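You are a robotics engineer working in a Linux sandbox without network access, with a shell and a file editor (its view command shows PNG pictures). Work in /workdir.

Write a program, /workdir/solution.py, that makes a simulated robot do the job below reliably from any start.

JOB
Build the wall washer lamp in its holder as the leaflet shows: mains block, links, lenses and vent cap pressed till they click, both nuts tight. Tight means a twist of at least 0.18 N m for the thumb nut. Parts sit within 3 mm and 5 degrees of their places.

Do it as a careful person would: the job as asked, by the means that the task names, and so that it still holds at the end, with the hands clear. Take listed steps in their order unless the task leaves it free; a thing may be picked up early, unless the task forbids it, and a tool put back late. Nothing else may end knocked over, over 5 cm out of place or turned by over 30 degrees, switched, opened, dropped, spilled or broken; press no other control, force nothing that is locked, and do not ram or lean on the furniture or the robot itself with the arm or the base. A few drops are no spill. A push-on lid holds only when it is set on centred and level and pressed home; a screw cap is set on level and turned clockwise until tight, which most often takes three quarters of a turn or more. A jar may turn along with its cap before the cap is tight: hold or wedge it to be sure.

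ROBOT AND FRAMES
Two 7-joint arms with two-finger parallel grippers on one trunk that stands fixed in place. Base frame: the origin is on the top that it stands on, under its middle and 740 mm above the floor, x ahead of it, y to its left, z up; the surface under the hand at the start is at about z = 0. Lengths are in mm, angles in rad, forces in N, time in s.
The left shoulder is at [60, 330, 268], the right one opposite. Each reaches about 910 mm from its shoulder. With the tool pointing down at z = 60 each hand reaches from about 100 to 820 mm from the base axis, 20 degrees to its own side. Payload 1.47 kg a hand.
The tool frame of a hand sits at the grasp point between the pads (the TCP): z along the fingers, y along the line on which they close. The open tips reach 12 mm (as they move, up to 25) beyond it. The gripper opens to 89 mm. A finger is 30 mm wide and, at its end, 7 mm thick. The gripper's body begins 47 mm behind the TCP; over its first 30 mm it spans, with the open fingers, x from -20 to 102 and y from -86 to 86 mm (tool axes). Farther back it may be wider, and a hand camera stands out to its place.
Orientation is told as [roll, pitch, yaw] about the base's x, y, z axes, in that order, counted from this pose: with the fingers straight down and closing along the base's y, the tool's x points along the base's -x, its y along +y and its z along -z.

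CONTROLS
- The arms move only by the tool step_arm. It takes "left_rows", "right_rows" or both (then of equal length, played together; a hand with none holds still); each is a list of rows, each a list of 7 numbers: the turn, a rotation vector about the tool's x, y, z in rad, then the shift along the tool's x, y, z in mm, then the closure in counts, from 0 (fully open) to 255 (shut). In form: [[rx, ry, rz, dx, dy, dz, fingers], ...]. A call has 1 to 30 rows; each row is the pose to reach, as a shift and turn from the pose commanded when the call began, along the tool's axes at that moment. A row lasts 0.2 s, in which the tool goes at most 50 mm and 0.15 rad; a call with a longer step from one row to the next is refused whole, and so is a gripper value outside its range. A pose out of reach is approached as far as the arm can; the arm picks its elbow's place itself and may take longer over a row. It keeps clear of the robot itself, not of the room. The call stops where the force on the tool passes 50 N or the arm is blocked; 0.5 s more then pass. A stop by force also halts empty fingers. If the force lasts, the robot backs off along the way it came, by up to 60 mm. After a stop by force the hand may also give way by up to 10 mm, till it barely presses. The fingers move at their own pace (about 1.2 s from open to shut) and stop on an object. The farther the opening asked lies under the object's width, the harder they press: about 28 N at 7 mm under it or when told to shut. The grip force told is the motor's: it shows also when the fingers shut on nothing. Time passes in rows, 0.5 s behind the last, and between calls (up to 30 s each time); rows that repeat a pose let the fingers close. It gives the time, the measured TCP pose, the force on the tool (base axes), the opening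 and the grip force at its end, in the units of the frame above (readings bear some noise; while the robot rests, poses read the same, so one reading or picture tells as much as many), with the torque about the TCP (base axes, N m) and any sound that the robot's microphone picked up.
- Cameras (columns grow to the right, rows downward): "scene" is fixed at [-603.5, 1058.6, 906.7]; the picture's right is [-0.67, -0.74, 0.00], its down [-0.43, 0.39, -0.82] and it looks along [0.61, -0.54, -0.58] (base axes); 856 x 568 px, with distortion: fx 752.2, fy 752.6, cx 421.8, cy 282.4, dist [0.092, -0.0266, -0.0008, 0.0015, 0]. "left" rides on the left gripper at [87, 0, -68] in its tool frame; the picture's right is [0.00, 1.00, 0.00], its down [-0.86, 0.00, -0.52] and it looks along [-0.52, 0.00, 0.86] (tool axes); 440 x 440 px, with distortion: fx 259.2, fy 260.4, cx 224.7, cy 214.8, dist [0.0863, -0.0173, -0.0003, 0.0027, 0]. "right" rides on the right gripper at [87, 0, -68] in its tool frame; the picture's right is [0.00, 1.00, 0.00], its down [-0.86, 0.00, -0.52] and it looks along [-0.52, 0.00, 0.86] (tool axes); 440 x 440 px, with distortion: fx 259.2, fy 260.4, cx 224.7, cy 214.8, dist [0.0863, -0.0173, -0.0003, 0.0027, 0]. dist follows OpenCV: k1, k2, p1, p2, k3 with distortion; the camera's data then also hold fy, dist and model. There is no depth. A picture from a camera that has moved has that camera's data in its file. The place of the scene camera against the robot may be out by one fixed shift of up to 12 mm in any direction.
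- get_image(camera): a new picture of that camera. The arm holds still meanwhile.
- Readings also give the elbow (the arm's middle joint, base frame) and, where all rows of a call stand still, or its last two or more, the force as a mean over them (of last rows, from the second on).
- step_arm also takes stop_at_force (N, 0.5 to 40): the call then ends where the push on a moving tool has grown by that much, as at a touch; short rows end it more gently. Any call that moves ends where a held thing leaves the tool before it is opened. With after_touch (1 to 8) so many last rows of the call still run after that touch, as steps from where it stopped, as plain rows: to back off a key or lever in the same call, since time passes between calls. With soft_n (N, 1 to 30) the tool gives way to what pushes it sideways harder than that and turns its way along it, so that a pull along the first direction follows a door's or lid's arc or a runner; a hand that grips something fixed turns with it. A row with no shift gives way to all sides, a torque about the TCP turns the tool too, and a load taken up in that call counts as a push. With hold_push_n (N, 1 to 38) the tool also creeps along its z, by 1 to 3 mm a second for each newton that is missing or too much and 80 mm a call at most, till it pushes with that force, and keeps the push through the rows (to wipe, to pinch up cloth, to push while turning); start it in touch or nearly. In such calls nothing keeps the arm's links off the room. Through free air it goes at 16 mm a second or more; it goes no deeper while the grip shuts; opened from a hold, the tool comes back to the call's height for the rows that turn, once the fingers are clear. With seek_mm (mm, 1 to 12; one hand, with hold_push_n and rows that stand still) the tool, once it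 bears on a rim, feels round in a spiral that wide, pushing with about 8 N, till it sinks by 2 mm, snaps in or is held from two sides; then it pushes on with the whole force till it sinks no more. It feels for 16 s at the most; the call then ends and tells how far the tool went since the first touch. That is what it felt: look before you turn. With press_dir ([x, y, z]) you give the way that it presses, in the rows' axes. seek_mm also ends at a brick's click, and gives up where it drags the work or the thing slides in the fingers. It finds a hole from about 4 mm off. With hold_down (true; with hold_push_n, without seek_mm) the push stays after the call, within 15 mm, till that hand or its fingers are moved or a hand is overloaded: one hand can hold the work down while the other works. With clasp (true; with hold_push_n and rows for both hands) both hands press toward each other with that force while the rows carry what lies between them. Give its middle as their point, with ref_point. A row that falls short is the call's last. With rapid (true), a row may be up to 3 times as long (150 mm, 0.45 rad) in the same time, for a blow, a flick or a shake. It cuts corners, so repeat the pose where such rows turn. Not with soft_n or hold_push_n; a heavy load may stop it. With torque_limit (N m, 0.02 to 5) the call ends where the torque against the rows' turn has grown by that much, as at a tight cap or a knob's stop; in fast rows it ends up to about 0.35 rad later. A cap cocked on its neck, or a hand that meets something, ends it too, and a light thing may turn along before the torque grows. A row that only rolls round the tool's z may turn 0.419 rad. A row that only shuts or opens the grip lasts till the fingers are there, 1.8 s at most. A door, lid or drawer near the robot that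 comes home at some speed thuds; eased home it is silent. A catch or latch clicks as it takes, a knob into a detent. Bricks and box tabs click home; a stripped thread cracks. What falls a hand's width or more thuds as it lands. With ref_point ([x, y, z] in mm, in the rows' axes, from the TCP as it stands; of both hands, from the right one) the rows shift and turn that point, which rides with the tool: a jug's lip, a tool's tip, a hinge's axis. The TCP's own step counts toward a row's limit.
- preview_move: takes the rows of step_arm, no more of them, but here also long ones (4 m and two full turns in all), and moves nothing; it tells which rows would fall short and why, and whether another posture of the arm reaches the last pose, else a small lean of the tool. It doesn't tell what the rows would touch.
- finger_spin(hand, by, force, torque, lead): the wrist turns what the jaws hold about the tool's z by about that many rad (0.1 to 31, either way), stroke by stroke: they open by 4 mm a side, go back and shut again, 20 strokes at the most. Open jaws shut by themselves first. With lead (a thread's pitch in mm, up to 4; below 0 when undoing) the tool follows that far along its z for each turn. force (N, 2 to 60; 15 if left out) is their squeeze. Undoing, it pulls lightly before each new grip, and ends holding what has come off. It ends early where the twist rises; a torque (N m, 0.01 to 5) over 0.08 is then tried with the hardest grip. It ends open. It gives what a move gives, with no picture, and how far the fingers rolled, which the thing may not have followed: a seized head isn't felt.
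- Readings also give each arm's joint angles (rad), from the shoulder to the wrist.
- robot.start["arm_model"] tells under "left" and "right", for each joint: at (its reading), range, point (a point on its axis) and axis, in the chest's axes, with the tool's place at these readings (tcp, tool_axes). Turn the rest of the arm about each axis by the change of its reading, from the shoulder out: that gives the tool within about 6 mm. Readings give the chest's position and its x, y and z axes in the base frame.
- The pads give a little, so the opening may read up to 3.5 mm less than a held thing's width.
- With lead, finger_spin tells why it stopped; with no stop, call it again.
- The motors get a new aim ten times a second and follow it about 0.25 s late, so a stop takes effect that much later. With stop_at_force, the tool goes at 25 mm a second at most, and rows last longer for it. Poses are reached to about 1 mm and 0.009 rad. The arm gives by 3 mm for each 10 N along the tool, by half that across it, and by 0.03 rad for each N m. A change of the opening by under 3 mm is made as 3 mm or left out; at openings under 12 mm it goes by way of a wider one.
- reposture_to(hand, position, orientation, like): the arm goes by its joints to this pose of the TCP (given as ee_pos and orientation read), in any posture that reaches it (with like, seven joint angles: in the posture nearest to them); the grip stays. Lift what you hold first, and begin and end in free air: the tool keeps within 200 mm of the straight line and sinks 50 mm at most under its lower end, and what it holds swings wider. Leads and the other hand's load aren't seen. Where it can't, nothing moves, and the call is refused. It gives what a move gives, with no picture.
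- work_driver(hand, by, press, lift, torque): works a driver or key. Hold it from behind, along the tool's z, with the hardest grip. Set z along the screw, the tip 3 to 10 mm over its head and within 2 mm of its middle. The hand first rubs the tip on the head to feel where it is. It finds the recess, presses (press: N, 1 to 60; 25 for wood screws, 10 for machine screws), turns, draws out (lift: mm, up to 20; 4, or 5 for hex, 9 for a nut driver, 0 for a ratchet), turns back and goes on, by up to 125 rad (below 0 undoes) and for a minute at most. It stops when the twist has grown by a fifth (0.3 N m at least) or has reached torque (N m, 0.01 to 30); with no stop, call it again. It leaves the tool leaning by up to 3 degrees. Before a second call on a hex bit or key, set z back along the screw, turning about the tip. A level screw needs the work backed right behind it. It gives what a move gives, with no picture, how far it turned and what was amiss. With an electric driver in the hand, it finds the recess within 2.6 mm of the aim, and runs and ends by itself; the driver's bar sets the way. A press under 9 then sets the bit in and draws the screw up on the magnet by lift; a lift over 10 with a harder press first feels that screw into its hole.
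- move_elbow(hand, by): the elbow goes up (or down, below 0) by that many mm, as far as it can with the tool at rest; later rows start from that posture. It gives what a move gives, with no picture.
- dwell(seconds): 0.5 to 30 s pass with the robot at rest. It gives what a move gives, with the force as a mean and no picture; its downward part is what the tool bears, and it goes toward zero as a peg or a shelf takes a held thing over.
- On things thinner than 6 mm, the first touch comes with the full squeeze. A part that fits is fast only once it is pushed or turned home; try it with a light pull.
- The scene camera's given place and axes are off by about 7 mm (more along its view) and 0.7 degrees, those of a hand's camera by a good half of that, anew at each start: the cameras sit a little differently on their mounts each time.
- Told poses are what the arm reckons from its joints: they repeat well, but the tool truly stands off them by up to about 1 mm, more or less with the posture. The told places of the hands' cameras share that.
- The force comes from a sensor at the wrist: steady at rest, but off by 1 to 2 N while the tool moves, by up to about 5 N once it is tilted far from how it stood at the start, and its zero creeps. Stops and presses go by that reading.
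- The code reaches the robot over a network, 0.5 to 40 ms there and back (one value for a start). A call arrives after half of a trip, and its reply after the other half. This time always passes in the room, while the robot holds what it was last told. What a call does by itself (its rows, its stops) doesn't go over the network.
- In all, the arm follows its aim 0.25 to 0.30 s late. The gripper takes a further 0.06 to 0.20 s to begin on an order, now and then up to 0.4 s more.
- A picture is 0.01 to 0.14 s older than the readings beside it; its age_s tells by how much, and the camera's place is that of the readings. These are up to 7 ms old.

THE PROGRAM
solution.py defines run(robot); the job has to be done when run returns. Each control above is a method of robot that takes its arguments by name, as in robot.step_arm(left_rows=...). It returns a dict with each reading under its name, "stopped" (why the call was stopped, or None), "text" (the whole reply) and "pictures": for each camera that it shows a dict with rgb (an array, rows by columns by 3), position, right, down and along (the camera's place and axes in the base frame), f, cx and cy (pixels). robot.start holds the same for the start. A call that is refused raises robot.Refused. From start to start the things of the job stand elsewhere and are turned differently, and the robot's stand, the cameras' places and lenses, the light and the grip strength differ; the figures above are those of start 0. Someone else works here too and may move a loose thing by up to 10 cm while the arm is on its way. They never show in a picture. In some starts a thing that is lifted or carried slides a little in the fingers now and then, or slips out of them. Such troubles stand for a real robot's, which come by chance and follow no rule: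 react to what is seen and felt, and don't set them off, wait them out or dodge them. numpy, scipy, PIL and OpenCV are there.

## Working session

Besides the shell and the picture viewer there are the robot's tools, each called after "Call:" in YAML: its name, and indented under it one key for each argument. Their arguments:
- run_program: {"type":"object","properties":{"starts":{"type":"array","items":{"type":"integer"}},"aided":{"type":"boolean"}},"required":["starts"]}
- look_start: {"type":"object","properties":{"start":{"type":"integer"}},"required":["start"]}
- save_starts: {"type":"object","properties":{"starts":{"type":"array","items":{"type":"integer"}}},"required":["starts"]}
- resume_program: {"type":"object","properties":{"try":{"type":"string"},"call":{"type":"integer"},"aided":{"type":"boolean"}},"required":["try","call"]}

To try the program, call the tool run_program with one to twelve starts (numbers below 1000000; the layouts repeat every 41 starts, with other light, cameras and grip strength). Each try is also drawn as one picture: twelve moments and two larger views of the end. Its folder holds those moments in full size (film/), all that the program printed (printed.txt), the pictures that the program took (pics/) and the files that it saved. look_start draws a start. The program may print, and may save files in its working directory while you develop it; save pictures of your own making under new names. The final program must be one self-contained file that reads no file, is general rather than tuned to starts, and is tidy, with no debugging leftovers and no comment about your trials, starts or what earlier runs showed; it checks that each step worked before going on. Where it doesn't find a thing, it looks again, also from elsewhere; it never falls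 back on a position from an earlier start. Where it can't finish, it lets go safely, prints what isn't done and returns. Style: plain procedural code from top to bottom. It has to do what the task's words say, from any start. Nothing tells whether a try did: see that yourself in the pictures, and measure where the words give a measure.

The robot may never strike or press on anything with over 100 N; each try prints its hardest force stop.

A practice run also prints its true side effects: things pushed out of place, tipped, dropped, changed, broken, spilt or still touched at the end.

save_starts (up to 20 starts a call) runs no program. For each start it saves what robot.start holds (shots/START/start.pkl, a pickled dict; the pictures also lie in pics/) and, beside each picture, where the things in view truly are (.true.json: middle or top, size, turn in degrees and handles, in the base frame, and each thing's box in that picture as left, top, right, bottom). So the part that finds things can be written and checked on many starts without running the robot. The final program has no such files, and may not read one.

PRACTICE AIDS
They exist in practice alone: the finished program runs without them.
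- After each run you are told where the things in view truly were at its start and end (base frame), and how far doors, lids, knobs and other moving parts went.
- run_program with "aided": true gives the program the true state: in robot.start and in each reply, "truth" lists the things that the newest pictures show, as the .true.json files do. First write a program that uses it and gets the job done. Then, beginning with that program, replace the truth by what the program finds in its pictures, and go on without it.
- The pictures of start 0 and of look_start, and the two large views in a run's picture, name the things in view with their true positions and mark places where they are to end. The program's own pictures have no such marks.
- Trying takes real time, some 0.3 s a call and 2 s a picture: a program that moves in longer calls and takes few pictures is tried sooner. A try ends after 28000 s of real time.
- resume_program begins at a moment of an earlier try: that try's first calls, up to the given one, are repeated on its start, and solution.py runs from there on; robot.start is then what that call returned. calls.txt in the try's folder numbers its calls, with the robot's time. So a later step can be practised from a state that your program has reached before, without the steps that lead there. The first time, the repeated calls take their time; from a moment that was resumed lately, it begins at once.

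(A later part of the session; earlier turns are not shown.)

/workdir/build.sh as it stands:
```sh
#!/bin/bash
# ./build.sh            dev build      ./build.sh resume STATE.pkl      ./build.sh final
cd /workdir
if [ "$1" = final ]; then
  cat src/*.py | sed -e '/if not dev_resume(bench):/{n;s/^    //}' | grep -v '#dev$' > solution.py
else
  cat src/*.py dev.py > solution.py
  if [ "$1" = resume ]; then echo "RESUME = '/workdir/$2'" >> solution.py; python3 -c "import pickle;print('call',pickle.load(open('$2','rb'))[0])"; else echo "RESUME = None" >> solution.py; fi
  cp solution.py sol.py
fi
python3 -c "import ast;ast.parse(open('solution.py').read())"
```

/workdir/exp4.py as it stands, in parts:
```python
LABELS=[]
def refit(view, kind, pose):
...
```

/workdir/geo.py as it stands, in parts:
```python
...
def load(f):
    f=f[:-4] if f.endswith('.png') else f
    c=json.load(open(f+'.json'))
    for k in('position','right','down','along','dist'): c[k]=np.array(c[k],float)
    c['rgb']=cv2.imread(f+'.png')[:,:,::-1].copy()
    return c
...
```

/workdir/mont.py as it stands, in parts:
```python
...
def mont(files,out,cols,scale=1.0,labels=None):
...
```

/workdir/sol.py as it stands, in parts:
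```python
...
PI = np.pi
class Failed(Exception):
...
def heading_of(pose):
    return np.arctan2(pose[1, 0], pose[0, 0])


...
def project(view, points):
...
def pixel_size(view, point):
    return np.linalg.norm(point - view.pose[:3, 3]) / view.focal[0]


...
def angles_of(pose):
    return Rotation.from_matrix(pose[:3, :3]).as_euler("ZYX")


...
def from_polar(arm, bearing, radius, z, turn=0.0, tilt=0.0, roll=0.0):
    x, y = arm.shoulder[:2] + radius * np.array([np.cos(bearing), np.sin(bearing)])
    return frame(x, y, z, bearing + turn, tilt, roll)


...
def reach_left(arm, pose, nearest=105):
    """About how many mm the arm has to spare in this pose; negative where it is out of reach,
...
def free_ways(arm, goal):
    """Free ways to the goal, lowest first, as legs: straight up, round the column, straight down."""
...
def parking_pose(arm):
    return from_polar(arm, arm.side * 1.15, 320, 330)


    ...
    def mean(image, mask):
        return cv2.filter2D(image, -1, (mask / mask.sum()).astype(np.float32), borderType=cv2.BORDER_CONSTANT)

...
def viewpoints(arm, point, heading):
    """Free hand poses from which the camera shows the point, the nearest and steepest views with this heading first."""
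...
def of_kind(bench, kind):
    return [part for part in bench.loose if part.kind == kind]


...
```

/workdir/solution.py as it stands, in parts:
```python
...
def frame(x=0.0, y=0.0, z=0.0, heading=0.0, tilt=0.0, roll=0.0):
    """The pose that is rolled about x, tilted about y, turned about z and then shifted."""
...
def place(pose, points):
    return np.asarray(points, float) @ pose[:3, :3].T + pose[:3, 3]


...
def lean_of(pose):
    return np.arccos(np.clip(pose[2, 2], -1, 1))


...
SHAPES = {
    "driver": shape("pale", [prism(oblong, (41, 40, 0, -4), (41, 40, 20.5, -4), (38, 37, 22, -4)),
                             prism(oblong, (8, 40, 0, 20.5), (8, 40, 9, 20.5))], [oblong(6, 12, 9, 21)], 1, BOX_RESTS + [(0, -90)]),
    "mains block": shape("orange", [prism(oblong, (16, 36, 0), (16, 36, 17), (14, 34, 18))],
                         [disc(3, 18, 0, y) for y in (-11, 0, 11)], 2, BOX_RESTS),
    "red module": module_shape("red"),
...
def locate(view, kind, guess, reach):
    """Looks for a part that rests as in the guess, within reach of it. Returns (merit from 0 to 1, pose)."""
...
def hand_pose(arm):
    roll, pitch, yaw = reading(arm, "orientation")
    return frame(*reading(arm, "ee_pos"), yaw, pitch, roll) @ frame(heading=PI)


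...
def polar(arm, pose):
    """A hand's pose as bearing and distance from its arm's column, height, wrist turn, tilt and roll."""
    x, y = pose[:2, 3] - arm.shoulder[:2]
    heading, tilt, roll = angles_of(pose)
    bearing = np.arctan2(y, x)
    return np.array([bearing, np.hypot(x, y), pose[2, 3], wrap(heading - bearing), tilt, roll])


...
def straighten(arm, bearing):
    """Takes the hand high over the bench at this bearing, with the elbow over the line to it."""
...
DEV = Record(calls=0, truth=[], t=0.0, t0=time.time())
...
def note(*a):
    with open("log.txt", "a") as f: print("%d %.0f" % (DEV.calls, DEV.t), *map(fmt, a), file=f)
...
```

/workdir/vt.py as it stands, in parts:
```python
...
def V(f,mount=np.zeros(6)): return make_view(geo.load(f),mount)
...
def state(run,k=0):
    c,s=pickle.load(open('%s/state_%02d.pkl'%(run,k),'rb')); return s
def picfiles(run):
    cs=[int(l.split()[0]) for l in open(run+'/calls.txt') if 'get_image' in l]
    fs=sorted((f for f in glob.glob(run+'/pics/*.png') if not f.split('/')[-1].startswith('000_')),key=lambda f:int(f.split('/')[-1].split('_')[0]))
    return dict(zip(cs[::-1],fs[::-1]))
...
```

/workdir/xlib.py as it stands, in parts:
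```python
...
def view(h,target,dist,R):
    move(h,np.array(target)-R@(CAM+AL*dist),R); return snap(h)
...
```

```bash
cd /workdir && cat exp4.py vt.py mont.py summ.py; ls runs; ls runs/020_start3 | head -30
```

```text
LABELS=[]
def refit(view, kind, pose):
    key = {"block": "mains"}.get(kind.split()[-1], kind.split()[-1])
    c = place(pose, [0, 0, SHAPES[kind].height / 2])
    T = [t for t in DEV.truth if key in t["name"]]
    t = min(T, key=lambda t: np.linalg.norm(np.array(t["centre"]) - c))
    pose = shifted(pose, *(np.array(t["centre"][:2]) - c[:2]))
    fits=[fit_edges(view, SHAPES[kind], frame(*c,a)@frame(*-c)@pose if 0 else frame(*t["centre"],a)@frame(*-np.array(t["centre"]))@pose, (0, 1, 3) if SHAPES[kind].turns or abs(pose[2,2])<0.99 else (0,1)) for a in (0,0.15,-0.15)]
    pose,o,m=max(fits,key=lambda f:f[1])
    LABELS.append((DEV.calls,kind,pose,t)); pickle.dump(LABELS,open("labels.pkl","wb"))
    note("refit",kind,round(np.degrees(lean_of(pose))),t["tilt"],o,t["centre"],c)
    return pose,t
def look_closely(plan):
    arm,kind=plan.arm,plan.part.kind
    view=look_at(arm,place(plan.pose,[0,0,SHAPES[kind].height/2])+[0,0,8],heading_of(plan.pose@plan.grip))
    plan.pose,t=refit(view,kind,plan.pose)
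_tt=turning_tilt
def forced(part,grip,width):
    grasp, hand = part.pose @ grip, hand_points(int(width)); options=[]
    for tilt in np.radians([-45, -55, -65, -72]):
        fall = lowest(frame(tilt=tilt) @ inverse(grip), SHAPES[part.kind].points) - lowest(frame(tilt=tilt), hand) + 1.5
        options.append((abs(lean_of(grasp) - tilt - PI/2) / 0.25 + max(fall, 0) / 9, tilt))
    return min(options)
def _run(robot):
    global turning_tilt
    b = Record(robot=robot, reply=robot.start, heard="", lamp=None, loose=[], built=[], lost=None, searches=0)
    b.arms = [make_arm(b, "left", 1), make_arm(b, "right", -1)]
    dev_resume(b)
    for kind,xy in KINDS:
        part=min(of_kind(b,kind),key=lambda p:distance(p.pose,frame(*xy)))
        try:
            for stage in range(4):
                turning_tilt=forced if stage<2 else _tt
                if stage<2:
                    top=part.pose[:3,2]
                    hs=[h for h in flank_headings(part) if stage==0 or top@frame(heading=h)[:3,0]<-0.9]
                    gs=[g for g in flank_grips(part,hs,(0,0.2,0.4,0.6)) if kind!="mains block" or g[2]>30]
                    plan=next(grasp_plans(b,part,gs,lambda arm,grip,width:70-30*forced(part,grip,width)[0]),None)
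                else: plan=next(turning_plans(b,part),None)
                turn_over(b,plan)
                part=b.loose[-1]; arm=plan.arm
                for turn in (-1.2,0.3):
                    view=look_at(arm,place(part.pose,[0,0,SHAPES[kind].height/2])+[0,0,8],polar(arm,part.pose)[0]+turn)
                    part.pose,t=refit(view,kind,part.pose)
                if abs(t["tilt"]-np.degrees(lean_of(part.pose)))>25: note("TROUBLE state",kind,stage,t); break
        except Exception as e:
            note("TROUBLE",kind,traceback.format_exc()[-300:])
            for a in b.arms:
                if a.held: put_down(a,[])
KINDS=(("driver",(407,311)),("red module",(348,237)),("link",(494,323)),("mains block",(162,167)),("reflector",(357,-439)),("lens",(404,-338)),("nut",(396,-234)),("vent cap",(433,-417)))
from sol import *
import sol,geo,glob,json,time
from mont import mont
np.set_printoptions(precision=2,suppress=True,linewidth=160)
def V(f,mount=np.zeros(6)): return make_view(geo.load(f),mount)
def overlay(view,form,pose,size=300,text='',pad=1.5):
    pts,n,m=model_edges(view,form,pose); px=project(view,place(pose,pts))
    c=project(view,place(pose,[0,0,form.height/2])); r=max(np.abs(px-c).max()*pad,14) if len(px) else 40; k=size/(2*r)
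    M=np.array([[k,0,size/2-k*c[0]],[0,k,size/2-k*c[1]]])
    im=cv2.warpAffine(view.rgb[:,:,::-1].clip(0,255).astype(np.uint8),M,(size,size),flags=cv2.INTER_CUBIC)
    for p in (px-c)*k+size/2: cv2.circle(im,(int(p[0]*16),int(p[1]*16)),12,(255,0,255),-1,cv2.LINE_AA,4)
    cv2.putText(im,text,(3,size-6),0,0.45,(255,255,0),1)
    return im
import pickle,re
def state(run,k=0):
    c,s=pickle.load(open('%s/state_%02d.pkl'%(run,k),'rb')); return s
def picfiles(run):
    cs=[int(l.split()[0]) for l in open(run+'/calls.txt') if 'get_image' in l]
    fs=sorted((f for f in glob.glob(run+'/pics/*.png') if not f.split('/')[-1].startswith('000_')),key=lambda f:int(f.split('/')[-1].split('_')[0]))
    return dict(zip(cs[::-1],fs[::-1]))
def pic(run,call):
    f=picfiles(run)[call]; a=state(run,int(sorted(glob.glob(run+'/state_*'))[0][-6:-4]))['arms_'][0 if 'left' in f.split('/')[-1] else 1]
    v=V(f,a['mount']); v.arm=a
    C=np.eye(4); C[:3,:3]=np.array([[0,-1,0],[-0.8551,0,0.5184],[-0.5184,0,-0.8551]]).T; C[:3,3]=[87,0,68]
    v.hand=v.told@inverse(C); return v
import sys,cv2,numpy as np
def mont(files,out,cols,scale=1.0,labels=None):
    ims=[cv2.imread(f) if isinstance(f,str) else f for f in files]
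    ims=[cv2.resize(i,None,fx=scale,fy=scale,interpolation=cv2.INTER_AREA if scale<1 else cv2.INTER_CUBIC) for i in ims]
    h=max(i.shape[0] for i in ims);w=max(i.shape[1] for i in ims)
    rows=(len(ims)+cols-1)//cols
    M=np.zeros((rows*h,cols*w,3),np.uint8)
    for k,i in enumerate(ims):
        i=i.copy()
        if labels: cv2.putText(i,str(labels[k]),(3,14),0,0.5,(0,255,255),1)
        M[k//cols*h:k//cols*h+i.shape[0],k%cols*w:k%cols*w+i.shape[1]]=i
    cv2.imwrite(out,M)
if __name__=='__main__':
    mont(sys.argv[4:],sys.argv[1],int(sys.argv[2]),float(sys.argv[3]),[f.split('/')[-1] for f in sys.argv[4:]])
# short summary of runs: python3 summ.py 019
import sys,glob,re
for d in sorted(sum((glob.glob('runs/%s*'%a) for a in sys.argv[1:]),[])):
    try: L=open(d+'/log.txt').read().splitlines()
    except OSError: print(d,'no log'); continue
    n=sum(' check ' in l for l in L); pokes=[]; 
    for l in L:
        w=l.split()
        if len(w)>3 and w[2]=='poke':
            if w[3]=='0' and w[4]=='4': pokes.append(0)
            if pokes: pokes[-1]=int(w[3])
    print('##',d[5:],'built',n,'relays',sum(' relay ' in l for l in L),'pokes',','.join(map(str,pokes)),L[-1])
    last=None;kind=''
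    for l in L:
        if '== plan' in l or ' relay ' in l: kind=' '.join(l.split()[3:6])[:26]
        if re.search('TROUBLE|DROP|SLIP|!!|Error|Traceback',l) and 'torque' not in l:
            k=re.sub(r'^\d+ \d+ ','',l)[:60]
            if k!=last: print('  ',re.sub(r' +',' ',l)[:170],'<%s>'%kind)
            last=k
002_start1
004_start0
005_start0
006_start0
007_start0
008_start0
008_start25
008_start37
009_start3
010_start3
011_start3
012_start3
013_start3
014_start3
015_start3
016_start3
017_start3
018_start3
019_start0
019_start1
019_start2
019_start4
019_start5
019_start6
020_start3
calls.txt
film
film.png
labels.pkl
log.txt
pics
printed.txt
solution.py
truth.txt
```

```bash
cd /workdir && grep -n "" runs/020_start3/log.txt | cut -c1-190 | sed -n 1,12p; tail -3 runs/020_start3/log.txt | cut -c1-200; cut -c1-60 runs/020_start3/truth.txt | tail -3; head -5 runs/020_start3/calls.txt; tail -5 runs/020_start3/solution.py | cut -c1-200; grep -n "RESUME =" runs/020_start3/solution.py; cat runs/020_start3/printed.txt | tail -20
```

```text
1:53 0 resumed
2:53 0 turn driver left [  0.    22.92 -65.  ] 0.15 40.00
3:56 94 refit driver 0 0 0.85 (407.00 311.00 11.00) [406.59 311.79  11.  ]
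4:61 98 pregrasp [-0.68 -0.73] 0.74 56 31.42
5:64 103 gripped 40.20 23.70 [ 0.44 -0.25 -0.01] 0.89 [-1.2   0.   -0.86] 1.77 | off [0.2 0.3 0. ] turn 1 tilt 0
6:69 115 put [-0.4  -0.2  -0.03] [ 68.75 -65.  ] [-0.49  0.54  0.92  2.51 -1.44  1.59  2.92]
7:74 125 refit driver 0 180 0.81 (406.00 370.00 11.00) [413.44 402.66  11.  ]
8:77 128 refit driver 0 180 0.69 (406.00 370.00 11.00) [406.47 370.95  11.  ]
9:77 128 TROUBLE state driver 0 {'name': 'led driver', 'centre': [406.0, 370.0, 11.0], 'size': [49.0, 40.0, 22.0], 'yaw': 78.0, 'tilt': 180, 'foot_top_z': [0.0, 22.0]}
10:77 128 turn red module left [  0.    22.92 -65.  ] 0.15 42.00
11:77 128 straighten left [ 0.85 -0.55 -1.02  2.84 -0.72  0.75  0.89]
12:83 135 refit red module 0 0 0.97 (348.00 237.00 7.00) [347.76 237.93   7.  ]
ValueError: min() iterable argument is empty

248 368 end real 125
(211, [{'name': 'led driver', 'centre': [406.0, 370.0, 11.0]
(216, [{'name': 'led driver', 'centre': [406.0, 370.0, 11.0]
(219, [{'name': 'led driver', 'centre': [406.0, 370.0, 11.0]
1 3.5 s reposture_to
2 7.1 s reposture_to
3 11.7 s step_arm
4 12.6 s step_arm
5 12.7 s get_image
        except Exception as e:
            note("TROUBLE",kind,traceback.format_exc()[-300:])
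            for a in b.arms:
                if a.held: put_down(a,[])
KINDS=(("driver",(407,311)),("red module",(348,237)),("link",(494,323)),("mains block",(162,167)),("reflector",(357,-439)),("lens",(404,-338)),("nut",(396,-234)),("vent cap",(433,-417)))
1556:RESUME = '/workdir/runs/016_start3/state_00.pkl'
solution.py:1599: UserWarning: Gimbal lock detected. Setting third angle to zero since it is not possible to uniquely determine all angles.
  view=look_at(arm,place(part.pose,[0,0,SHAPES[kind].height/2])+[0,0,8],polar(arm,part.pose)[0]+turn)
```

```bash
cd /workdir && python3 - <<'E'
s=open('exp4.py').read()
a=s.index('def refit'); b=s.index('def look_closely')
s=s[:a]+'''def refit(view, kind, pose):
    m,pose=locate(view,kind,pose,40)
    key = {"block": "mains"}.get(kind.split()[-1], kind.split()[-1])
    c = place(pose, [0, 0, SHAPES[kind].height / 2])
    T = [t for t in DEV.truth if key in t["name"]]
    t = min(T, key=lambda t: np.linalg.norm(np.array(t["centre"]) - c)) if T else dict(tilt=np.degrees(lean_of(pose)),centre=None)
    LABELS.append((DEV.calls,kind,pose,t)); pickle.dump(LABELS,open("labels.pkl","wb"))
    note("refit",kind,round(np.degrees(lean_of(pose))),t["tilt"],m,t["centre"],c)
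    return pose,t
'''+s[b:]
s=s.replace('polar(arm,part.pose)[0]+turn','polar(arm,frame(*part.pose[:3,3]))[0]+turn')
s=s.replace("part=b.loose[-1]; arm=plan.arm","part=b.loose[-1]; arm=plan.arm; straighten(arm,polar(arm,hand_pose(arm))[0])")
s=s[:s.index('KINDS=')]+'KINDS=(("mains block",(162,167)),("reflector",(357,-439)),("lens",(404,-338)),("nut",(396,-234)),("vent cap",(433,-417)))\n'
open('exp4.py','w').write(s)
E
./build.sh resume runs/016_start3/state_00.pkl && cat exp4.py >> solution.py
```

```text
call 53
```

Call:
resume_program:
  try: "016_start3"
  call: 53
  aided: true

```text
start 3: the program ran to its end; ended at 750 s after 457 calls; force stops 0; side effects: none; picture: runs/021_start3/film.png
truly, at the start (base frame, mm): led driver middle [407.0, 311.0, 11.0], turned -146.0 degrees; led module middle [348.0, 237.0, 7.0], turned -173.0 degrees; reflector middle [357.0, -439.0, 10.0], turned -105.0 degrees; led module middle [417.0, 535.0, 7.0], turned -40.0 degrees; reflector middle [261.0, -241.0, 10.0], turned -129.0 degrees; led module middle [205.0, 341.0, 7.0], turned -128.0 degrees; reflector middle [115.0, -102.0, 10.0], turned 149.0 degrees; lamp cover middle [427.0, -19.0, 26.0], turned -89.0 degrees; mains block middle [162.0, 167.0, 9.0], turned -76.0 degrees; collimator lens middle [485.0, -317.0, 8.0], turned -3.0 degrees; bridge link middle [294.0, 394.0, 7.0], turned -170.0 degrees; collimator lens middle [404.0, -338.0, 8.0], turned 129.0 degrees; bridge link middle [494.0, 323.0, 7.0], turned -144.0 degrees; collimator lens middle [195.0, -251.0, 8.0], turned 83.0 degrees; thumb nut middle [396.0, -234.0, 9.0], turned 6.0 degrees; vent cap middle [433.0, -417.0, 8.0], turned -172.0 degrees
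truly, at the end (base frame, mm): led driver middle [407.0, 311.0, 11.0], turned -146.0 degrees; led module middle [348.0, 237.0, 7.0], turned -173.0 degrees; reflector middle [347.0, -410.0, 10.0], turned -111.0 degrees; led module middle [417.0, 535.0, 7.0], turned -40.0 degrees; reflector middle [261.0, -241.0, 10.0], turned -129.0 degrees; led module middle [205.0, 341.0, 7.0], turned -128.0 degrees; reflector middle [115.0, -102.0, 10.0], turned 149.0 degrees; lamp cover middle [427.0, -19.0, 26.0], turned -89.0 degrees; mains block middle [162.0, 167.0, 9.0], turned -76.0 degrees; collimator lens middle [485.0, -317.0, 8.0], turned -3.0 degrees; bridge link middle [294.0, 394.0, 7.0], turned -170.0 degrees; collimator lens middle [385.0, -517.0, 8.0], turned 99.0 degrees; bridge link middle [494.0, 323.0, 7.0], turned -144.0 degrees; collimator lens middle [195.0, -251.0, 8.0], turned 83.0 degrees; thumb nut middle [161.0, -408.0, 9.0], turned -69.0 degrees; thumb nut middle [249.0, -448.0, 9.0], turned 108.0 degrees
```

```bash
cd /workdir && grep -E "turn |refit|TROUBLE|put |Error|!!|DROP|Failed" runs/021_start3/log.txt | cut -c1-170
```

```text
53 0 turn mains block left [  0.    22.92 -65.  ] 0.39 36.00
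56 96 TROUBLE mains block e 1569, in look_closely
    raise Failed(f"the {arm.name} hand has no place to look from")
<run_path>.Failed: the left hand has no place to look from
56 96 turn reflector right [  0.    22.92 -65.  ] 0.15 38.00
62 105 refit reflector 0 0 0.50 (357.00 -439.00 10.00) [ 356.89 -438.88   10.  ]
71 116 gripped 37.40 27.50 [-0.08 -0.48  0.07] 0.82 [-1.07  0.   -2.12] 1.53 | off [-0.1 -0.6  0. ] turn 0 tilt 0
76 128 put [0.4  0.4  0.04] [ 68.75 -65.  ] [-0.64  0.37 -0.43  2.62  1.28  1.33 -3.  ]
84 140 refit reflector 90 90 0.92 (353.00 -441.00 19.00) [ 352.03 -440.61   19.  ]
87 143 refit reflector 90 90 0.78 (353.00 -441.00 19.00) [ 352.63 -440.85   19.  ]
87 143 turn reflector right [ 90.    22.92 -65.  ] 0.16 37.92
90 146 refit reflector 90 90 0.83 (353.00 -441.00 19.00) [ 353.04 -440.64   19.  ]
96 154 gripped 37.10 27.20 [-0.24 -0.54 -0.2 ] 0.51 [-0.8  -0.    0.61] 5.54 | off [-0.2 -0.8  0.3] turn 0 tilt 90
101 165 put [0.1  0.7  0.51] [ 68.75 -65.  ] [ 0.97 -0.73 -2.1   2.72  0.65  0.68 -2.61]
109 176 refit reflector 180 180 0.55 (348.00 -410.00 10.00) [ 347.12 -409.48   10.  ]
112 180 refit reflector 180 180 0.60 (348.00 -410.00 10.00) [ 347.18 -410.35   10.  ]
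112 180 turn reflector right [180.    22.92 -65.  ] 0.15 37.98
115 182 refit reflector 180 180 0.57 (348.00 -410.00 10.00) [ 346.57 -409.93   10.  ]
123 190 gripped 37.80 22.20 [-0.33 -0.09 -0.53] 0.83 [ 1.42 -0.    0.91] 0.00 | off [-0.5 -1.7  0. ] turn 0 tilt 180
129 203 put [ 0.   -0.2  -0.63] [ 68.75 -65.  ] [ 0.72 -0.99 -2.02  2.77  0.1   0.57 -2.2 ]
137 214 refit reflector 90 90 0.86 (350.00 -405.00 19.00) [ 349.05 -405.08   19.  ]
140 217 refit reflector 90 90 0.75 (350.00 -405.00 19.00) [ 349.88 -404.75   19.  ]
140 217 turn reflector right [ 90.    22.92 -65.  ] 0.16 37.92
143 222 refit reflector 90 90 0.70 (350.00 -405.00 19.00) [ 348.53 -404.54   19.  ]
151 236 gripped 37.10 27.80 [-0.23  0.31 -0.19] 0.58 [ 0.44  0.   -0.3 ] 3.65 | off [ 0.6 -1.4  0.6] turn 0 tilt 90
156 247 put [ 0.    0.1  -0.09] [ 68.75 -65.  ] [-0.34  0.45 -0.63  2.63  1.32  1.42 -3.06]
164 258 refit reflector 0 0 0.44 (347.00 -410.00 10.00) [ 345.6  -410.22   10.  ]
167 262 refit reflector 0 0 0.49 (347.00 -410.00 10.00) [ 346.62 -410.26   10.  ]
167 262 turn lens right [  0.    22.92 -65.  ] 0.15 38.00
170 263 refit lens 0 0 1.00 (404.00 -338.00 8.00) [ 404.02 -338.23    8.  ]
178 272 gripped 37.80 27.40 [-0.22  0.07  0.11] 0.92 [-1.36  0.   -1.54] 0.82 | off [-0.  -0.7  0. ] turn 0 tilt 0
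183 284 put [-0.2  -0.2   0.05] [ 68.75 -65.  ] [ 1.07 -0.73 -2.17  2.56  0.81  0.7  -2.62]
191 295 refit lens 90 90 0.90 (391.00 -478.00 19.00) [ 389.81 -477.83   19.  ]
194 298 refit lens 90 90 0.93 (391.00 -478.00 19.00) [ 390.84 -477.79   19.  ]
194 298 turn lens right [ 90.    22.92 -65.  ] 0.44 38.00
197 301 refit lens 90 90 0.94 (391.00 -478.00 19.00) [ 391.03 -477.67   19.  ]
203 309 gripped 37.80 27.60 [-0.09  0.39 -0.14] 0.67 [-1.63  0.   -0.09] 6.08 | off [-0.  -0.6  0.9] turn 0 tilt 90
208 320 put [ 0.8   0.2  -0.46] [ 68.75 -65.  ] [-0.56  0.48 -0.48  2.49  1.39  1.39 -2.95]
216 331 refit lens 180 180 1.00 (384.00 -482.00 8.00) [ 383.63 -481.98    8.  ]
219 334 refit lens 180 180 1.00 (384.00 -482.00 8.00) [ 384.02 -482.01    8.  ]
219 334 turn lens right [180.    22.92 -65.  ] 0.15 37.94
222 336 refit lens 180 180 1.00 (384.00 -482.00 8.00) [ 384.23 -482.09    8.  ]
232 347 gripped 37.40 27.30 [-0.48 -0.2  -0.18] 0.97 [-0.77  0.   -1.1 ] 0.52 | off [ 0.3  0.1 -0. ] turn 0 tilt 180
237 359 put [ 1.1  -0.1   0.68] [ 68.75 -65.  ] [-0.48  0.54 -0.62  2.44  1.44  1.46 -2.92]
245 370 refit lens 90 90 0.93 (392.00 -513.00 19.00) [ 391.24 -512.44   19.  ]
248 373 refit lens 90 90 0.89 (392.00 -513.00 19.00) [ 391.86 -512.74   19.  ]
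248 373 turn lens right [ 90.    22.92 -65.  ] 0.40 37.92
251 376 refit lens 90 90 0.94 (392.00 -513.00 19.00) [ 392.26 -512.49   19.  ]
257 384 gripped 37.40 27.40 [ 0.41 -0.02 -0.31] 0.42 [-1.17 -0.   -1.1 ] 0.23 | off [ 0.2 -0.2 -0.5] turn 0 tilt 90
262 395 put [ 0.    0.5  -0.89] [ 68.75 -65.  ] [-0.67  0.49 -0.43  2.45  1.4   1.36 -2.92]
270 406 refit lens 0 0 1.00 (385.00 -517.00 8.00) [ 384.01 -516.57    8.  ]
273 410 refit lens 0 0 1.00 (385.00 -517.00 8.00) [ 384.78 -516.86    8.  ]
273 410 turn nut right [  0.    22.92 -65.  ] 0.15 25.20
276 412 refit nut 0 0 0.61 (396.00 -234.00 9.00) [ 395.56 -234.04    9.  ]
284 421 gripped 26.10 23.10 [-0.09  0.32 -0.26] 0.84 [-0.87  0.   -1.1 ] 0.49 | off [0.4 0.3 0. ] turn 0 tilt 0
290 433 put [0.1  0.   0.59] [ 68.75 -65.  ] [-1.21  0.26  0.19  2.83  0.97  1.13 -3.06]
298 445 refit nut 90 90 0.34 (281.00 -332.00 13.00) [ 279.27 -331.7    12.6 ]
304 453 refit nut 90 90 0.22 (281.00 -332.00 13.00) [ 281.06 -333.19   12.6 ]
304 453 turn nut right [ 90.    22.92 -65.  ] 0.61 25.20
307 454 refit nut 90 90 0.31 (281.00 -332.00 13.00) [ 280.64 -331.37   12.6 ]
315 464 gripped 26.10 25.30 [ 0.24 -0.06 -0.01] 0.70 [-4.35 -0.   -3.29] 1.14 | off [ 0.4 -0.7  0.4] turn 0 tilt 90
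321 482 put [ 0.4   0.   -0.43] [-68.75 -65.  ] [ 0.77  0.27 -0.27  2.85 -0.92  1.1   3.06]
329 495 refit nut 180 180 0.29 (234.00 -436.00 9.00) [ 233.34 -434.72    9.  ]
335 503 refit nut 180 180 0.32 (234.00 -436.00 9.00) [ 235.01 -435.59    9.  ]
335 503 turn nut right [180.    22.92 -65.  ] 0.70 25.10
338 505 refit nut 180 180 0.33 (234.00 -436.00 9.00) [ 235.01 -435.46    9.  ]
350 518 gripped 25.70 24.70 [ 0.17 -0.77  0.53] 0.84 [-0.75  0.    0.23] 0.40 | off [-0.2 -0.3 -0. ] turn 0 tilt 180
356 532 put [-0.3  -0.4  -0.63] [-68.75 -65.  ] [ 0.76  0.26 -0.26  2.85 -0.92  1.1   3.06]
364 544 refit nut 90 90 0.31 (234.00 -440.00 13.00) [ 232.82 -438.85   12.6 ]
367 547 refit nut 90 90 0.43 (234.00 -440.00 13.00) [ 235.78 -440.54   12.6 ]
367 547 turn nut right [ 90.    34.38 -55.  ] 0.04 25.15
370 551 refit nut 90 90 0.34 (234.00 -440.00 13.00) [ 233.4  -438.75   12.6 ]
380 564 gripped 25.40 28.30 [ 0.14 -0.49  0.47] 0.68 [-1.39 -0.   -0.4 ] 1.20 | off [0.1 0.4 0.2] turn 0 tilt 89
388 581 put [-0.1 -0.5  0.4] [ 68.75 -55.  ] [-0.32 -1.52 -2.1   2.91 -1.11  1.1  -1.44]
396 592 refit nut 0 0 0.59 (249.00 -448.00 9.00) [ 248.27 -447.08    9.  ]
399 596 refit nut 0 0 0.65 (249.00 -448.00 9.00) [ 249.4  -446.85    9.  ]
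399 596 turn vent cap right [  0.    11.46 -65.  ] 0.95 22.00
402 599 refit vent cap 0 0 0.94 (433.00 -417.00 8.00) [ 432.26 -417.03    8.  ]
411 609 gripped 21.80 27.20 [-0.08  0.11 -0.44] 0.79 [0.17 0.   0.14] 1.21 | off [ 0.8 -0.8  0. ] turn 0 tilt 0
416 621 put [ 0.3  -0.4   0.71] [-68.75 -65.  ] [-1.57 -0.73  2.15  2.57 -0.8   0.69  2.62]
424 632 refit vent cap 90 86 0.66 (414.00 -366.00 11.00) [ 412.99 -366.17   11.  ]
427 635 refit vent cap 90 86 0.91 (414.00 -366.00 11.00) [ 413.9  -366.81   11.  ]
427 635 turn vent cap right [ 90.    22.92 -65.  ] 0.24 21.95
430 638 refit vent cap 90 86 0.75 (414.00 -366.00 11.00) [ 412.66 -366.12   11.  ]
438 648 gripped 21.40 27.50 [ 0.18  0.09 -0.46] 0.63 [-0.08 -0.   -0.12] 0.57 | off [ 0.   0.1 -0.9] turn 0 tilt 86 SLIP
443 659 put [-0.6  -0.1  -0.88] [-68.75 -65.  ] [-0.16  0.54  0.68  2.49 -1.44  1.49  2.97]
451 670 refit vent cap 180 180 0.69 (415.00 -368.00 8.00) [ 414.15 -367.46    8.  ]
454 674 refit vent cap 180 180 0.77 (415.00 -368.00 8.00) [ 414.98 -367.52    8.  ]
454 674 turn vent cap right [180.    22.92 -65.  ] 0.15 21.97
457 675 refit vent cap 180 180 0.77 (415.00 -368.00 8.00) [ 415.28 -367.55    8.  ]
465 684 gripped 21.80 23.00 [-0.01 -0.1   0.12] 0.80 [-4.04 -0.   -3.62] 0.09 | off [-0.5 -0.3  0. ] turn 0 tilt 179
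471 697 put [-0.2   0.    0.85] [-68.75 -65.  ] [-1.45 -0.87  2.07  2.6  -0.58  0.59  2.46]
479 708 refit vent cap 90 90 1.00 (416.00 -370.00 11.00) [ 415.03 -370.85   11.  ]
482 711 refit vent cap 90 90 1.00 (416.00 -370.00 11.00) [ 415.68 -370.45   11.  ]
482 711 turn vent cap right [ 90.    22.92 -65.  ] 0.56 22.00
485 714 refit vent cap 90 90 1.00 (416.00 -370.00 11.00) [ 415.15 -370.66   11.  ]
494 724 gripped 21.80 24.50 [-0.25 -0.02 -0.24] 0.64 [0.87 0.   0.95] 1.19 | off [ 0.1  0.  -0.7] turn 0 tilt 90
499 735 put [-1.1  -0.8  -0.77] [-68.75 -65.  ] [-0.15  0.53  0.67  2.5  -1.43  1.48  2.98]
507 747 refit vent cap 0 0 0.97 (414.00 -369.00 8.00) [ 413.39 -368.49    8.  ]
510 750 refit vent cap 0 0 0.90 (414.00 -369.00 8.00) [ 414.11 -368.34    8.  ]
```

```bash
cd /workdir
cat > lab.py <<'E'
from vt import *
def labels():
    out=[]
    for run in ('runs/020_start3','runs/021_start3'):
        A=state('runs/016_start3')['arms_']; pf=picfiles(run)
        for call,kind,pose,t in pickle.load(open(run+'/labels.pkl','rb')):
            f=pf[call]; v=V(f,A[0 if 'left' in f.split('/')[-1] else 1]['mount']); v.f=f
            out.append((v,kind,pose,t,call))
    return out
def crop(view,c,r_mm,size=200,text='',gain=1.0):
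    p=project(view,c); r=r_mm/pixel_size(view,np.array(c)); k=size/(2*r)
    M=np.array([[k,0,size/2-k*p[0]],[0,k,size/2-k*p[1]]])
    im=cv2.warpAffine((view.rgb[:,:,::-1]*gain).clip(0,255).astype(np.uint8),M,(size,size),flags=cv2.INTER_CUBIC)
    cv2.putText(im,text,(3,size-6),0,0.45,(255,255,0),1); return im
E
python3 - <<'E'
from lab import *
L=labels(); print(len(L))
ims=[crop(v,place(p,[0,0,SHAPES[k].height/2]),SHAPES[k].radius*1.35+3,170,'%d %s %s'%(c,k[:4],t['tilt']),1.3) for v,k,p,t,c in L if k in('reflector','lens','nut','vent cap')]
mont(ims,'v/a.png',12); print(len(ims))
ims=[crop(v,place(p,[0,0,SHAPES[k].height/2]),SHAPES[k].radius*1.2+3,170,'%d %s %s'%(c,k[:4],t['tilt']),1.3) for v,k,p,t,c in L if k not in('reflector','lens','nut','vent cap')]
mont(ims,'v/b.png',10); print(len(ims))
E
```

```text
67
48
19
```

View /workdir/v/a.png

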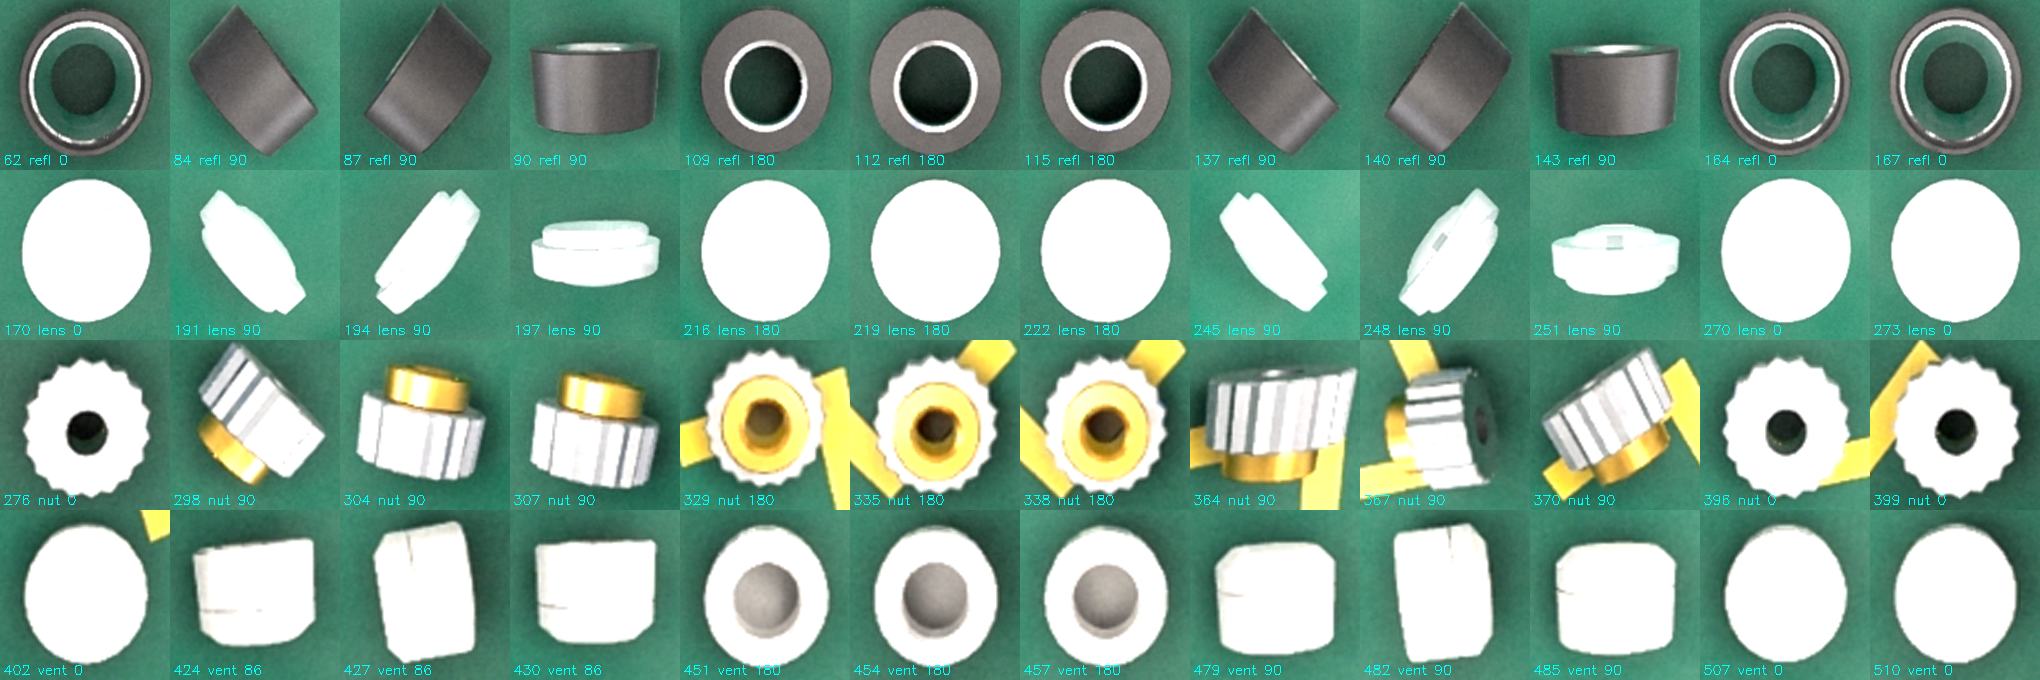

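View /workdir/v/b.png

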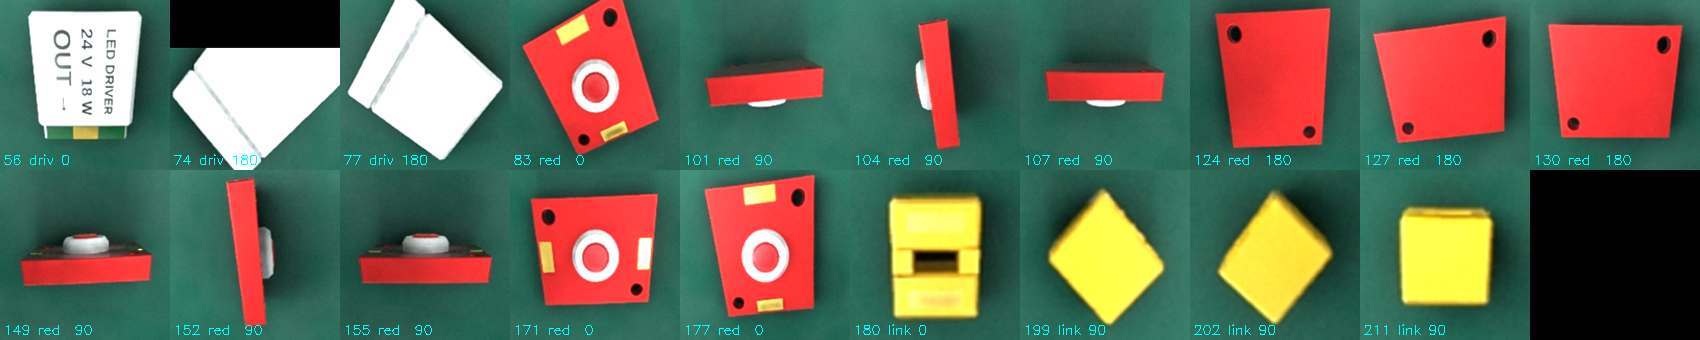

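```bash
cd /workdir && python3 - <<'E'
from lab import *
L=labels()
ims=[]
for v,k,p,t,c in L:
    if k=='lens' or (k=='vent cap' and t['tilt'] in(0,180)):
        im=crop(v,place(p,[0,0,SHAPES[k].height/2]),SHAPES[k].radius*1.25,220,'',1.0).astype(float)
        hi=np.percentile(im,99); print(c,k,t['tilt'],im[100:120,100:120].mean((0,1)).round(),end='; ')
        im=((im-(hi-80))*3).clip(0,255).astype(np.uint8); cv2.putText(im,'%d %s'%(c,t['tilt']),(3,14),0,0.45,(255,255,0),1); ims.append(im)
mont(ims,'v/a.png',6)
E
```

```text
170 lens 0 [224. 227. 225.]; 191 lens 90 [253. 253. 253.]; 194 lens 90 [246. 248. 248.]; 197 lens 90 [226. 229. 226.]; 216 lens 180 [222. 225. 222.]; 219 lens 180 [227. 230. 227.]; 222 lens 180 [224. 227. 225.]; 245 lens 90 [249. 251. 249.]; 248 lens 90 [218. 221. 218.]; 251 lens 90 [224. 228. 222.]; 270 lens 0 [236. 239. 236.]; 273 lens 0 [232. 236. 233.]; 402 vent cap 0 [254. 254. 254.]; 451 vent cap 180 [140. 146. 153.]; 454 vent cap 180 [122. 129. 134.]; 457 vent cap 180 [131. 138. 144.]; 507 vent cap 0 [254. 254. 254.]; 510 vent cap 0 [255. 254. 255.]; 
```

View /workdir/v/a.png

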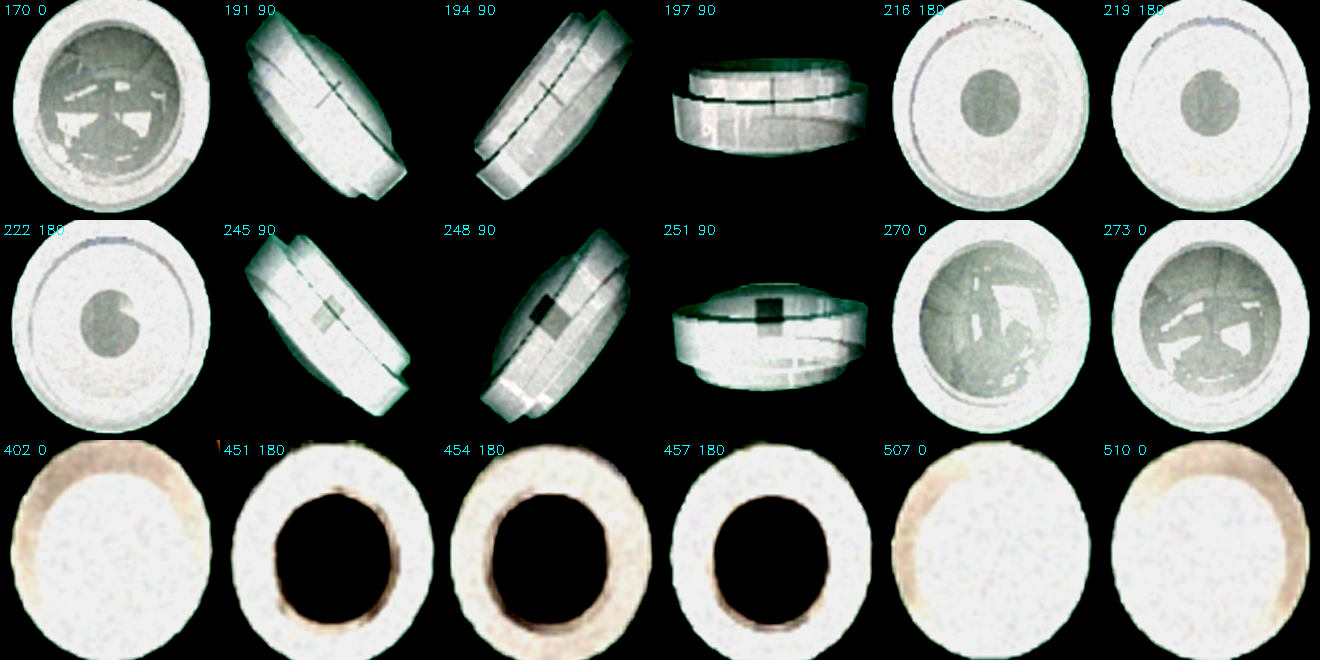

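```bash
cd /workdir && head -8 runs/021_start3/log.txt | cut -c1-330; python3 - <<'E'
from lab import *
import geo
pf=picfiles('runs/020_start3'); print([c for c in sorted(pf) if c>205][:12])
A=state('runs/016_start3')['arms_']
ims=[]
for c in [c for c in sorted(pf) if c>215][:4]:
    im=cv2.imread(pf[c]); ims.append(cv2.resize(im[60:280,110:330],None,fx=2,fy=2,interpolation=cv2.INTER_CUBIC))
mont(ims,'v/a.png',4)
E
```

```text
53 0 resumed
53 0 turn mains block left [  0.    22.92 -65.  ] 0.39 36.00
53 0 straighten left [ 0.14 -0.18  0.81  2.22  0.15  1.05  1.74]
56 96 TROUBLE mains block e 1569, in look_closely
    view=look_at(arm,place(plan.pose,[0,0,SHAPES[kind].height/2])+[0,0,8],heading_of(plan.pose@plan.grip))
  File "solution.py", line 934, in look_at
    raise Failed(f"the {arm.name} hand has no place to look from")
<run_path>.Failed: the left hand has no place to look from
[211, 216, 219, 229, 239, 242, 245, 248]
```

View /workdir/v/a.png

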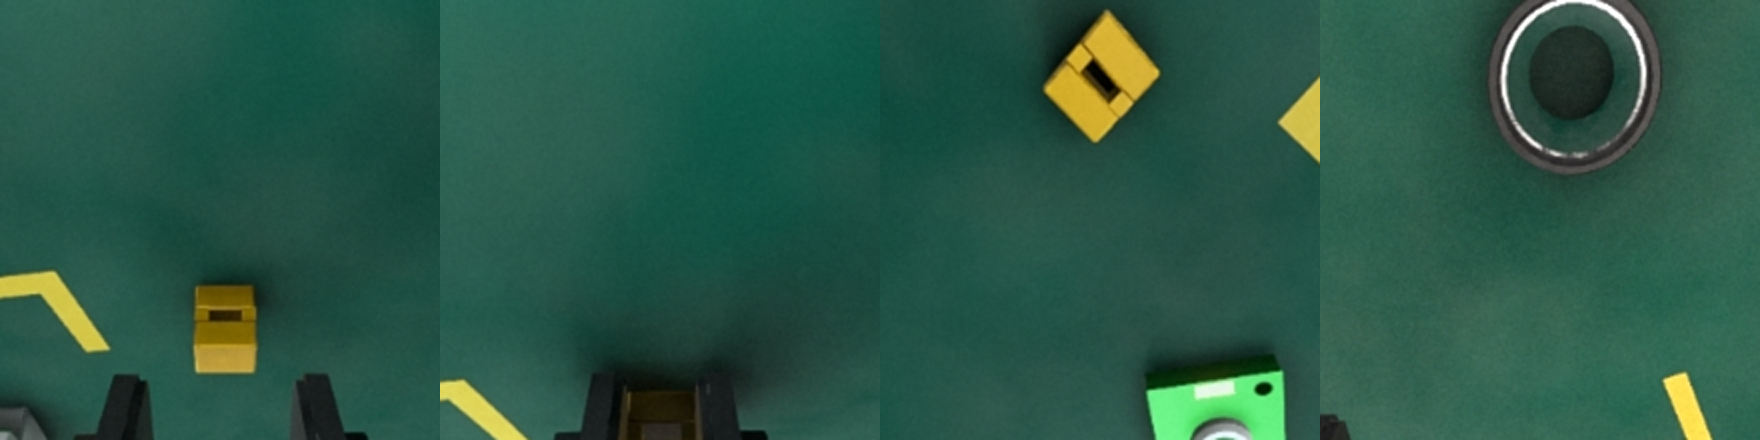

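```bash
cd /workdir && python3 - <<'E'
from lab import *
L=labels(); pf=picfiles('runs/020_start3')
ims=[]
def st(im):
    im=im.astype(float); g=im.mean(2,keepdims=True); hi=np.percentile(g,97); return ((im-hi*0.7)*3).clip(0,255).astype(np.uint8)
v,k,p,t,c=[l for l in L if l[4]==180][0]
a=crop(v,place(p,[0,0,14]),16,300); ims+=[a]
im=cv2.imread(pf[229]); b=cv2.resize(im[60:138,182:260],(300,300),interpolation=cv2.INTER_CUBIC); ims+=[b]
# other link close looks
for run in ('runs/016_start3','runs/017_start3','runs/019_start0','runs/019_start6','runs/019_start4'):
    try: log=open(run+'/log.txt').read().splitlines()
    except: continue
    for l in log:
        w=l.split()
        if len(w)>3 and w[2]=='looked' and w[3]=='link':
            xy=[float(x) for x in re.findall(r'-?\d+\.\d*',l.split('link')[1])[:2]]
            v=pic(run,int(w[0])); ims.append(crop(v,np.r_[xy,14],16,300))
ims=ims[:6]
def gs(im):
    g=im.astype(float).mean(2); m=np.median(g[110:190,110:190][g[110:190,110:190]>60]); return cv2.cvtColor(((g-m)*5+128).clip(0,255).astype(np.uint8),cv2.COLOR_GRAY2BGR)
mont(ims+[gs(i) for i in ims],'v/a.png',len(ims))
E
```

```text
(no output)
```

View /workdir/v/a.png

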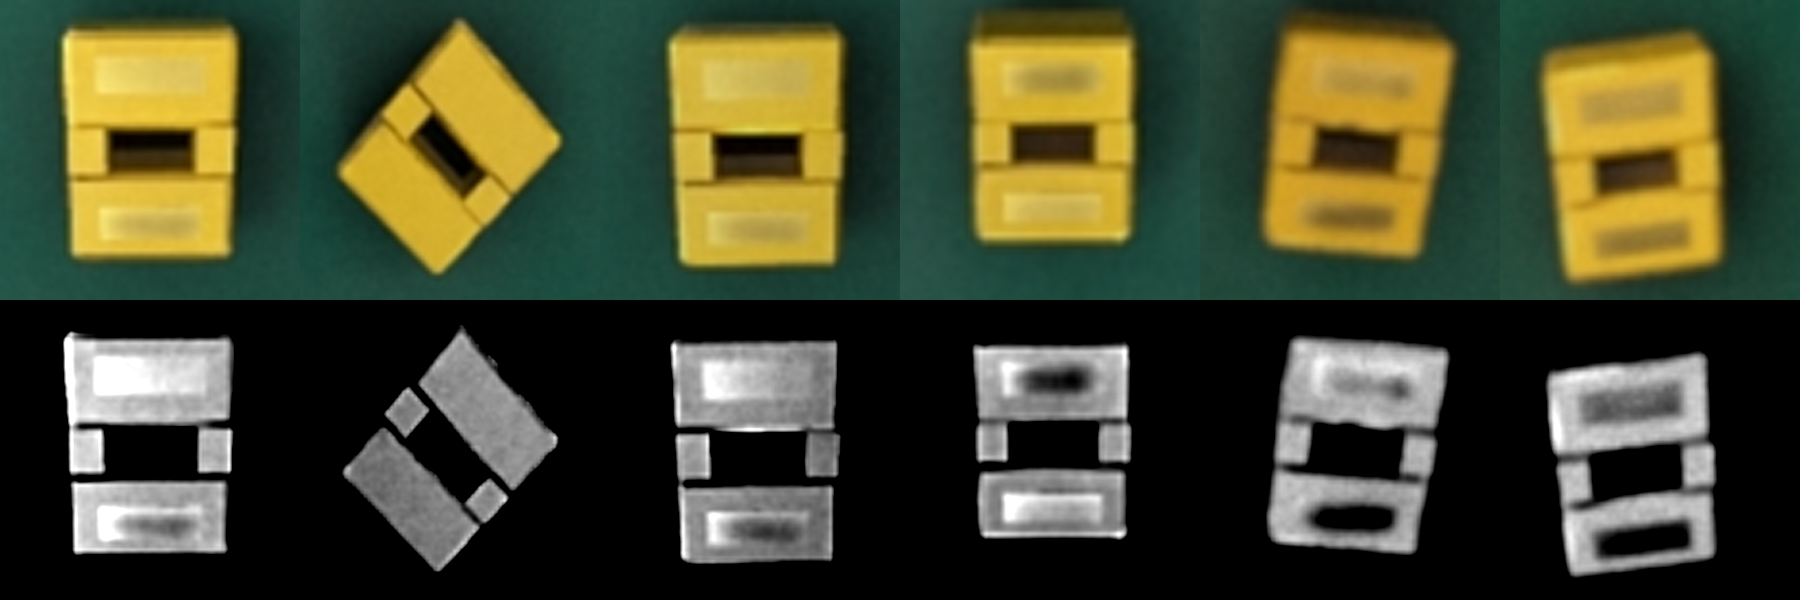

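```bash
cd /workdir && ./build.sh && cat > off.py <<'E'
from vt import *
def load_bench(run,k=0):
    s=dict(state(run,k)); b=Record(**{k:v for k,v in s.items() if k!='arms_'}); b.arms=[Record(bench=b,**a) for a in s['arms_']]; b.reply={}
    for a in b.arms: set_hand(a,parking_pose(a))
    return b
def set_hand(a,pose):
    r=a.bench.reply; r[a.name+'_ee_pos']=pose[:3,3]; r[a.name+'_orientation']=angles_of(pose@frame(heading=PI))[::-1]; r[a.name+'_grip_width']=88.8
E
python3 - <<'E'
from off import *
b=load_bench('runs/016_start3'); arm=b.arms[0]
part=of_kind(b,'mains block')[0]; print(part.pose[:3,3],np.degrees(heading_of(part.pose)), b.lamp[:2,3])
pt=place(part.pose,[0,0,17])
set_hand(arm,from_polar(arm,-1.0,320,330))
for h in (heading_of(part.pose),heading_of(part.pose)+PI):
    vp=list(islice(viewpoints(arm,pt,h),6)); print(len(vp))
    for p in vp: print(polar(arm,p),reach_left(arm,p,138),len(list(islice(free_ways(arm,p),3))))
E
```

```text
[161.29 168.63   0.  ] 104.29169262592931 [285.02 -42.79]Traceback (most recent call last):
  File "<stdin>", line 7, in <module>
  File "/workdir/sol.py", line 924, in viewpoints
    if reach_left(arm, pose, 138) > 0 and polar(arm, pose)[1] > 195 and not ruled_out(arm, pose) \
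                                                                            ~~~~~~~~~^^^^^^^^^^^
  File "/workdir/sol.py", line 681, in ruled_out
    return any(np.linalg.norm(pose[:3, 3] - other[:3, 3]) < 25 and turn_between(pose, other) < 0.2 for other in arm.dead_ends)
                                                                                                                ^^^^^^^^^^^^^
AttributeError: 'types.SimpleNamespace' object has no attribute 'dead_ends'
```

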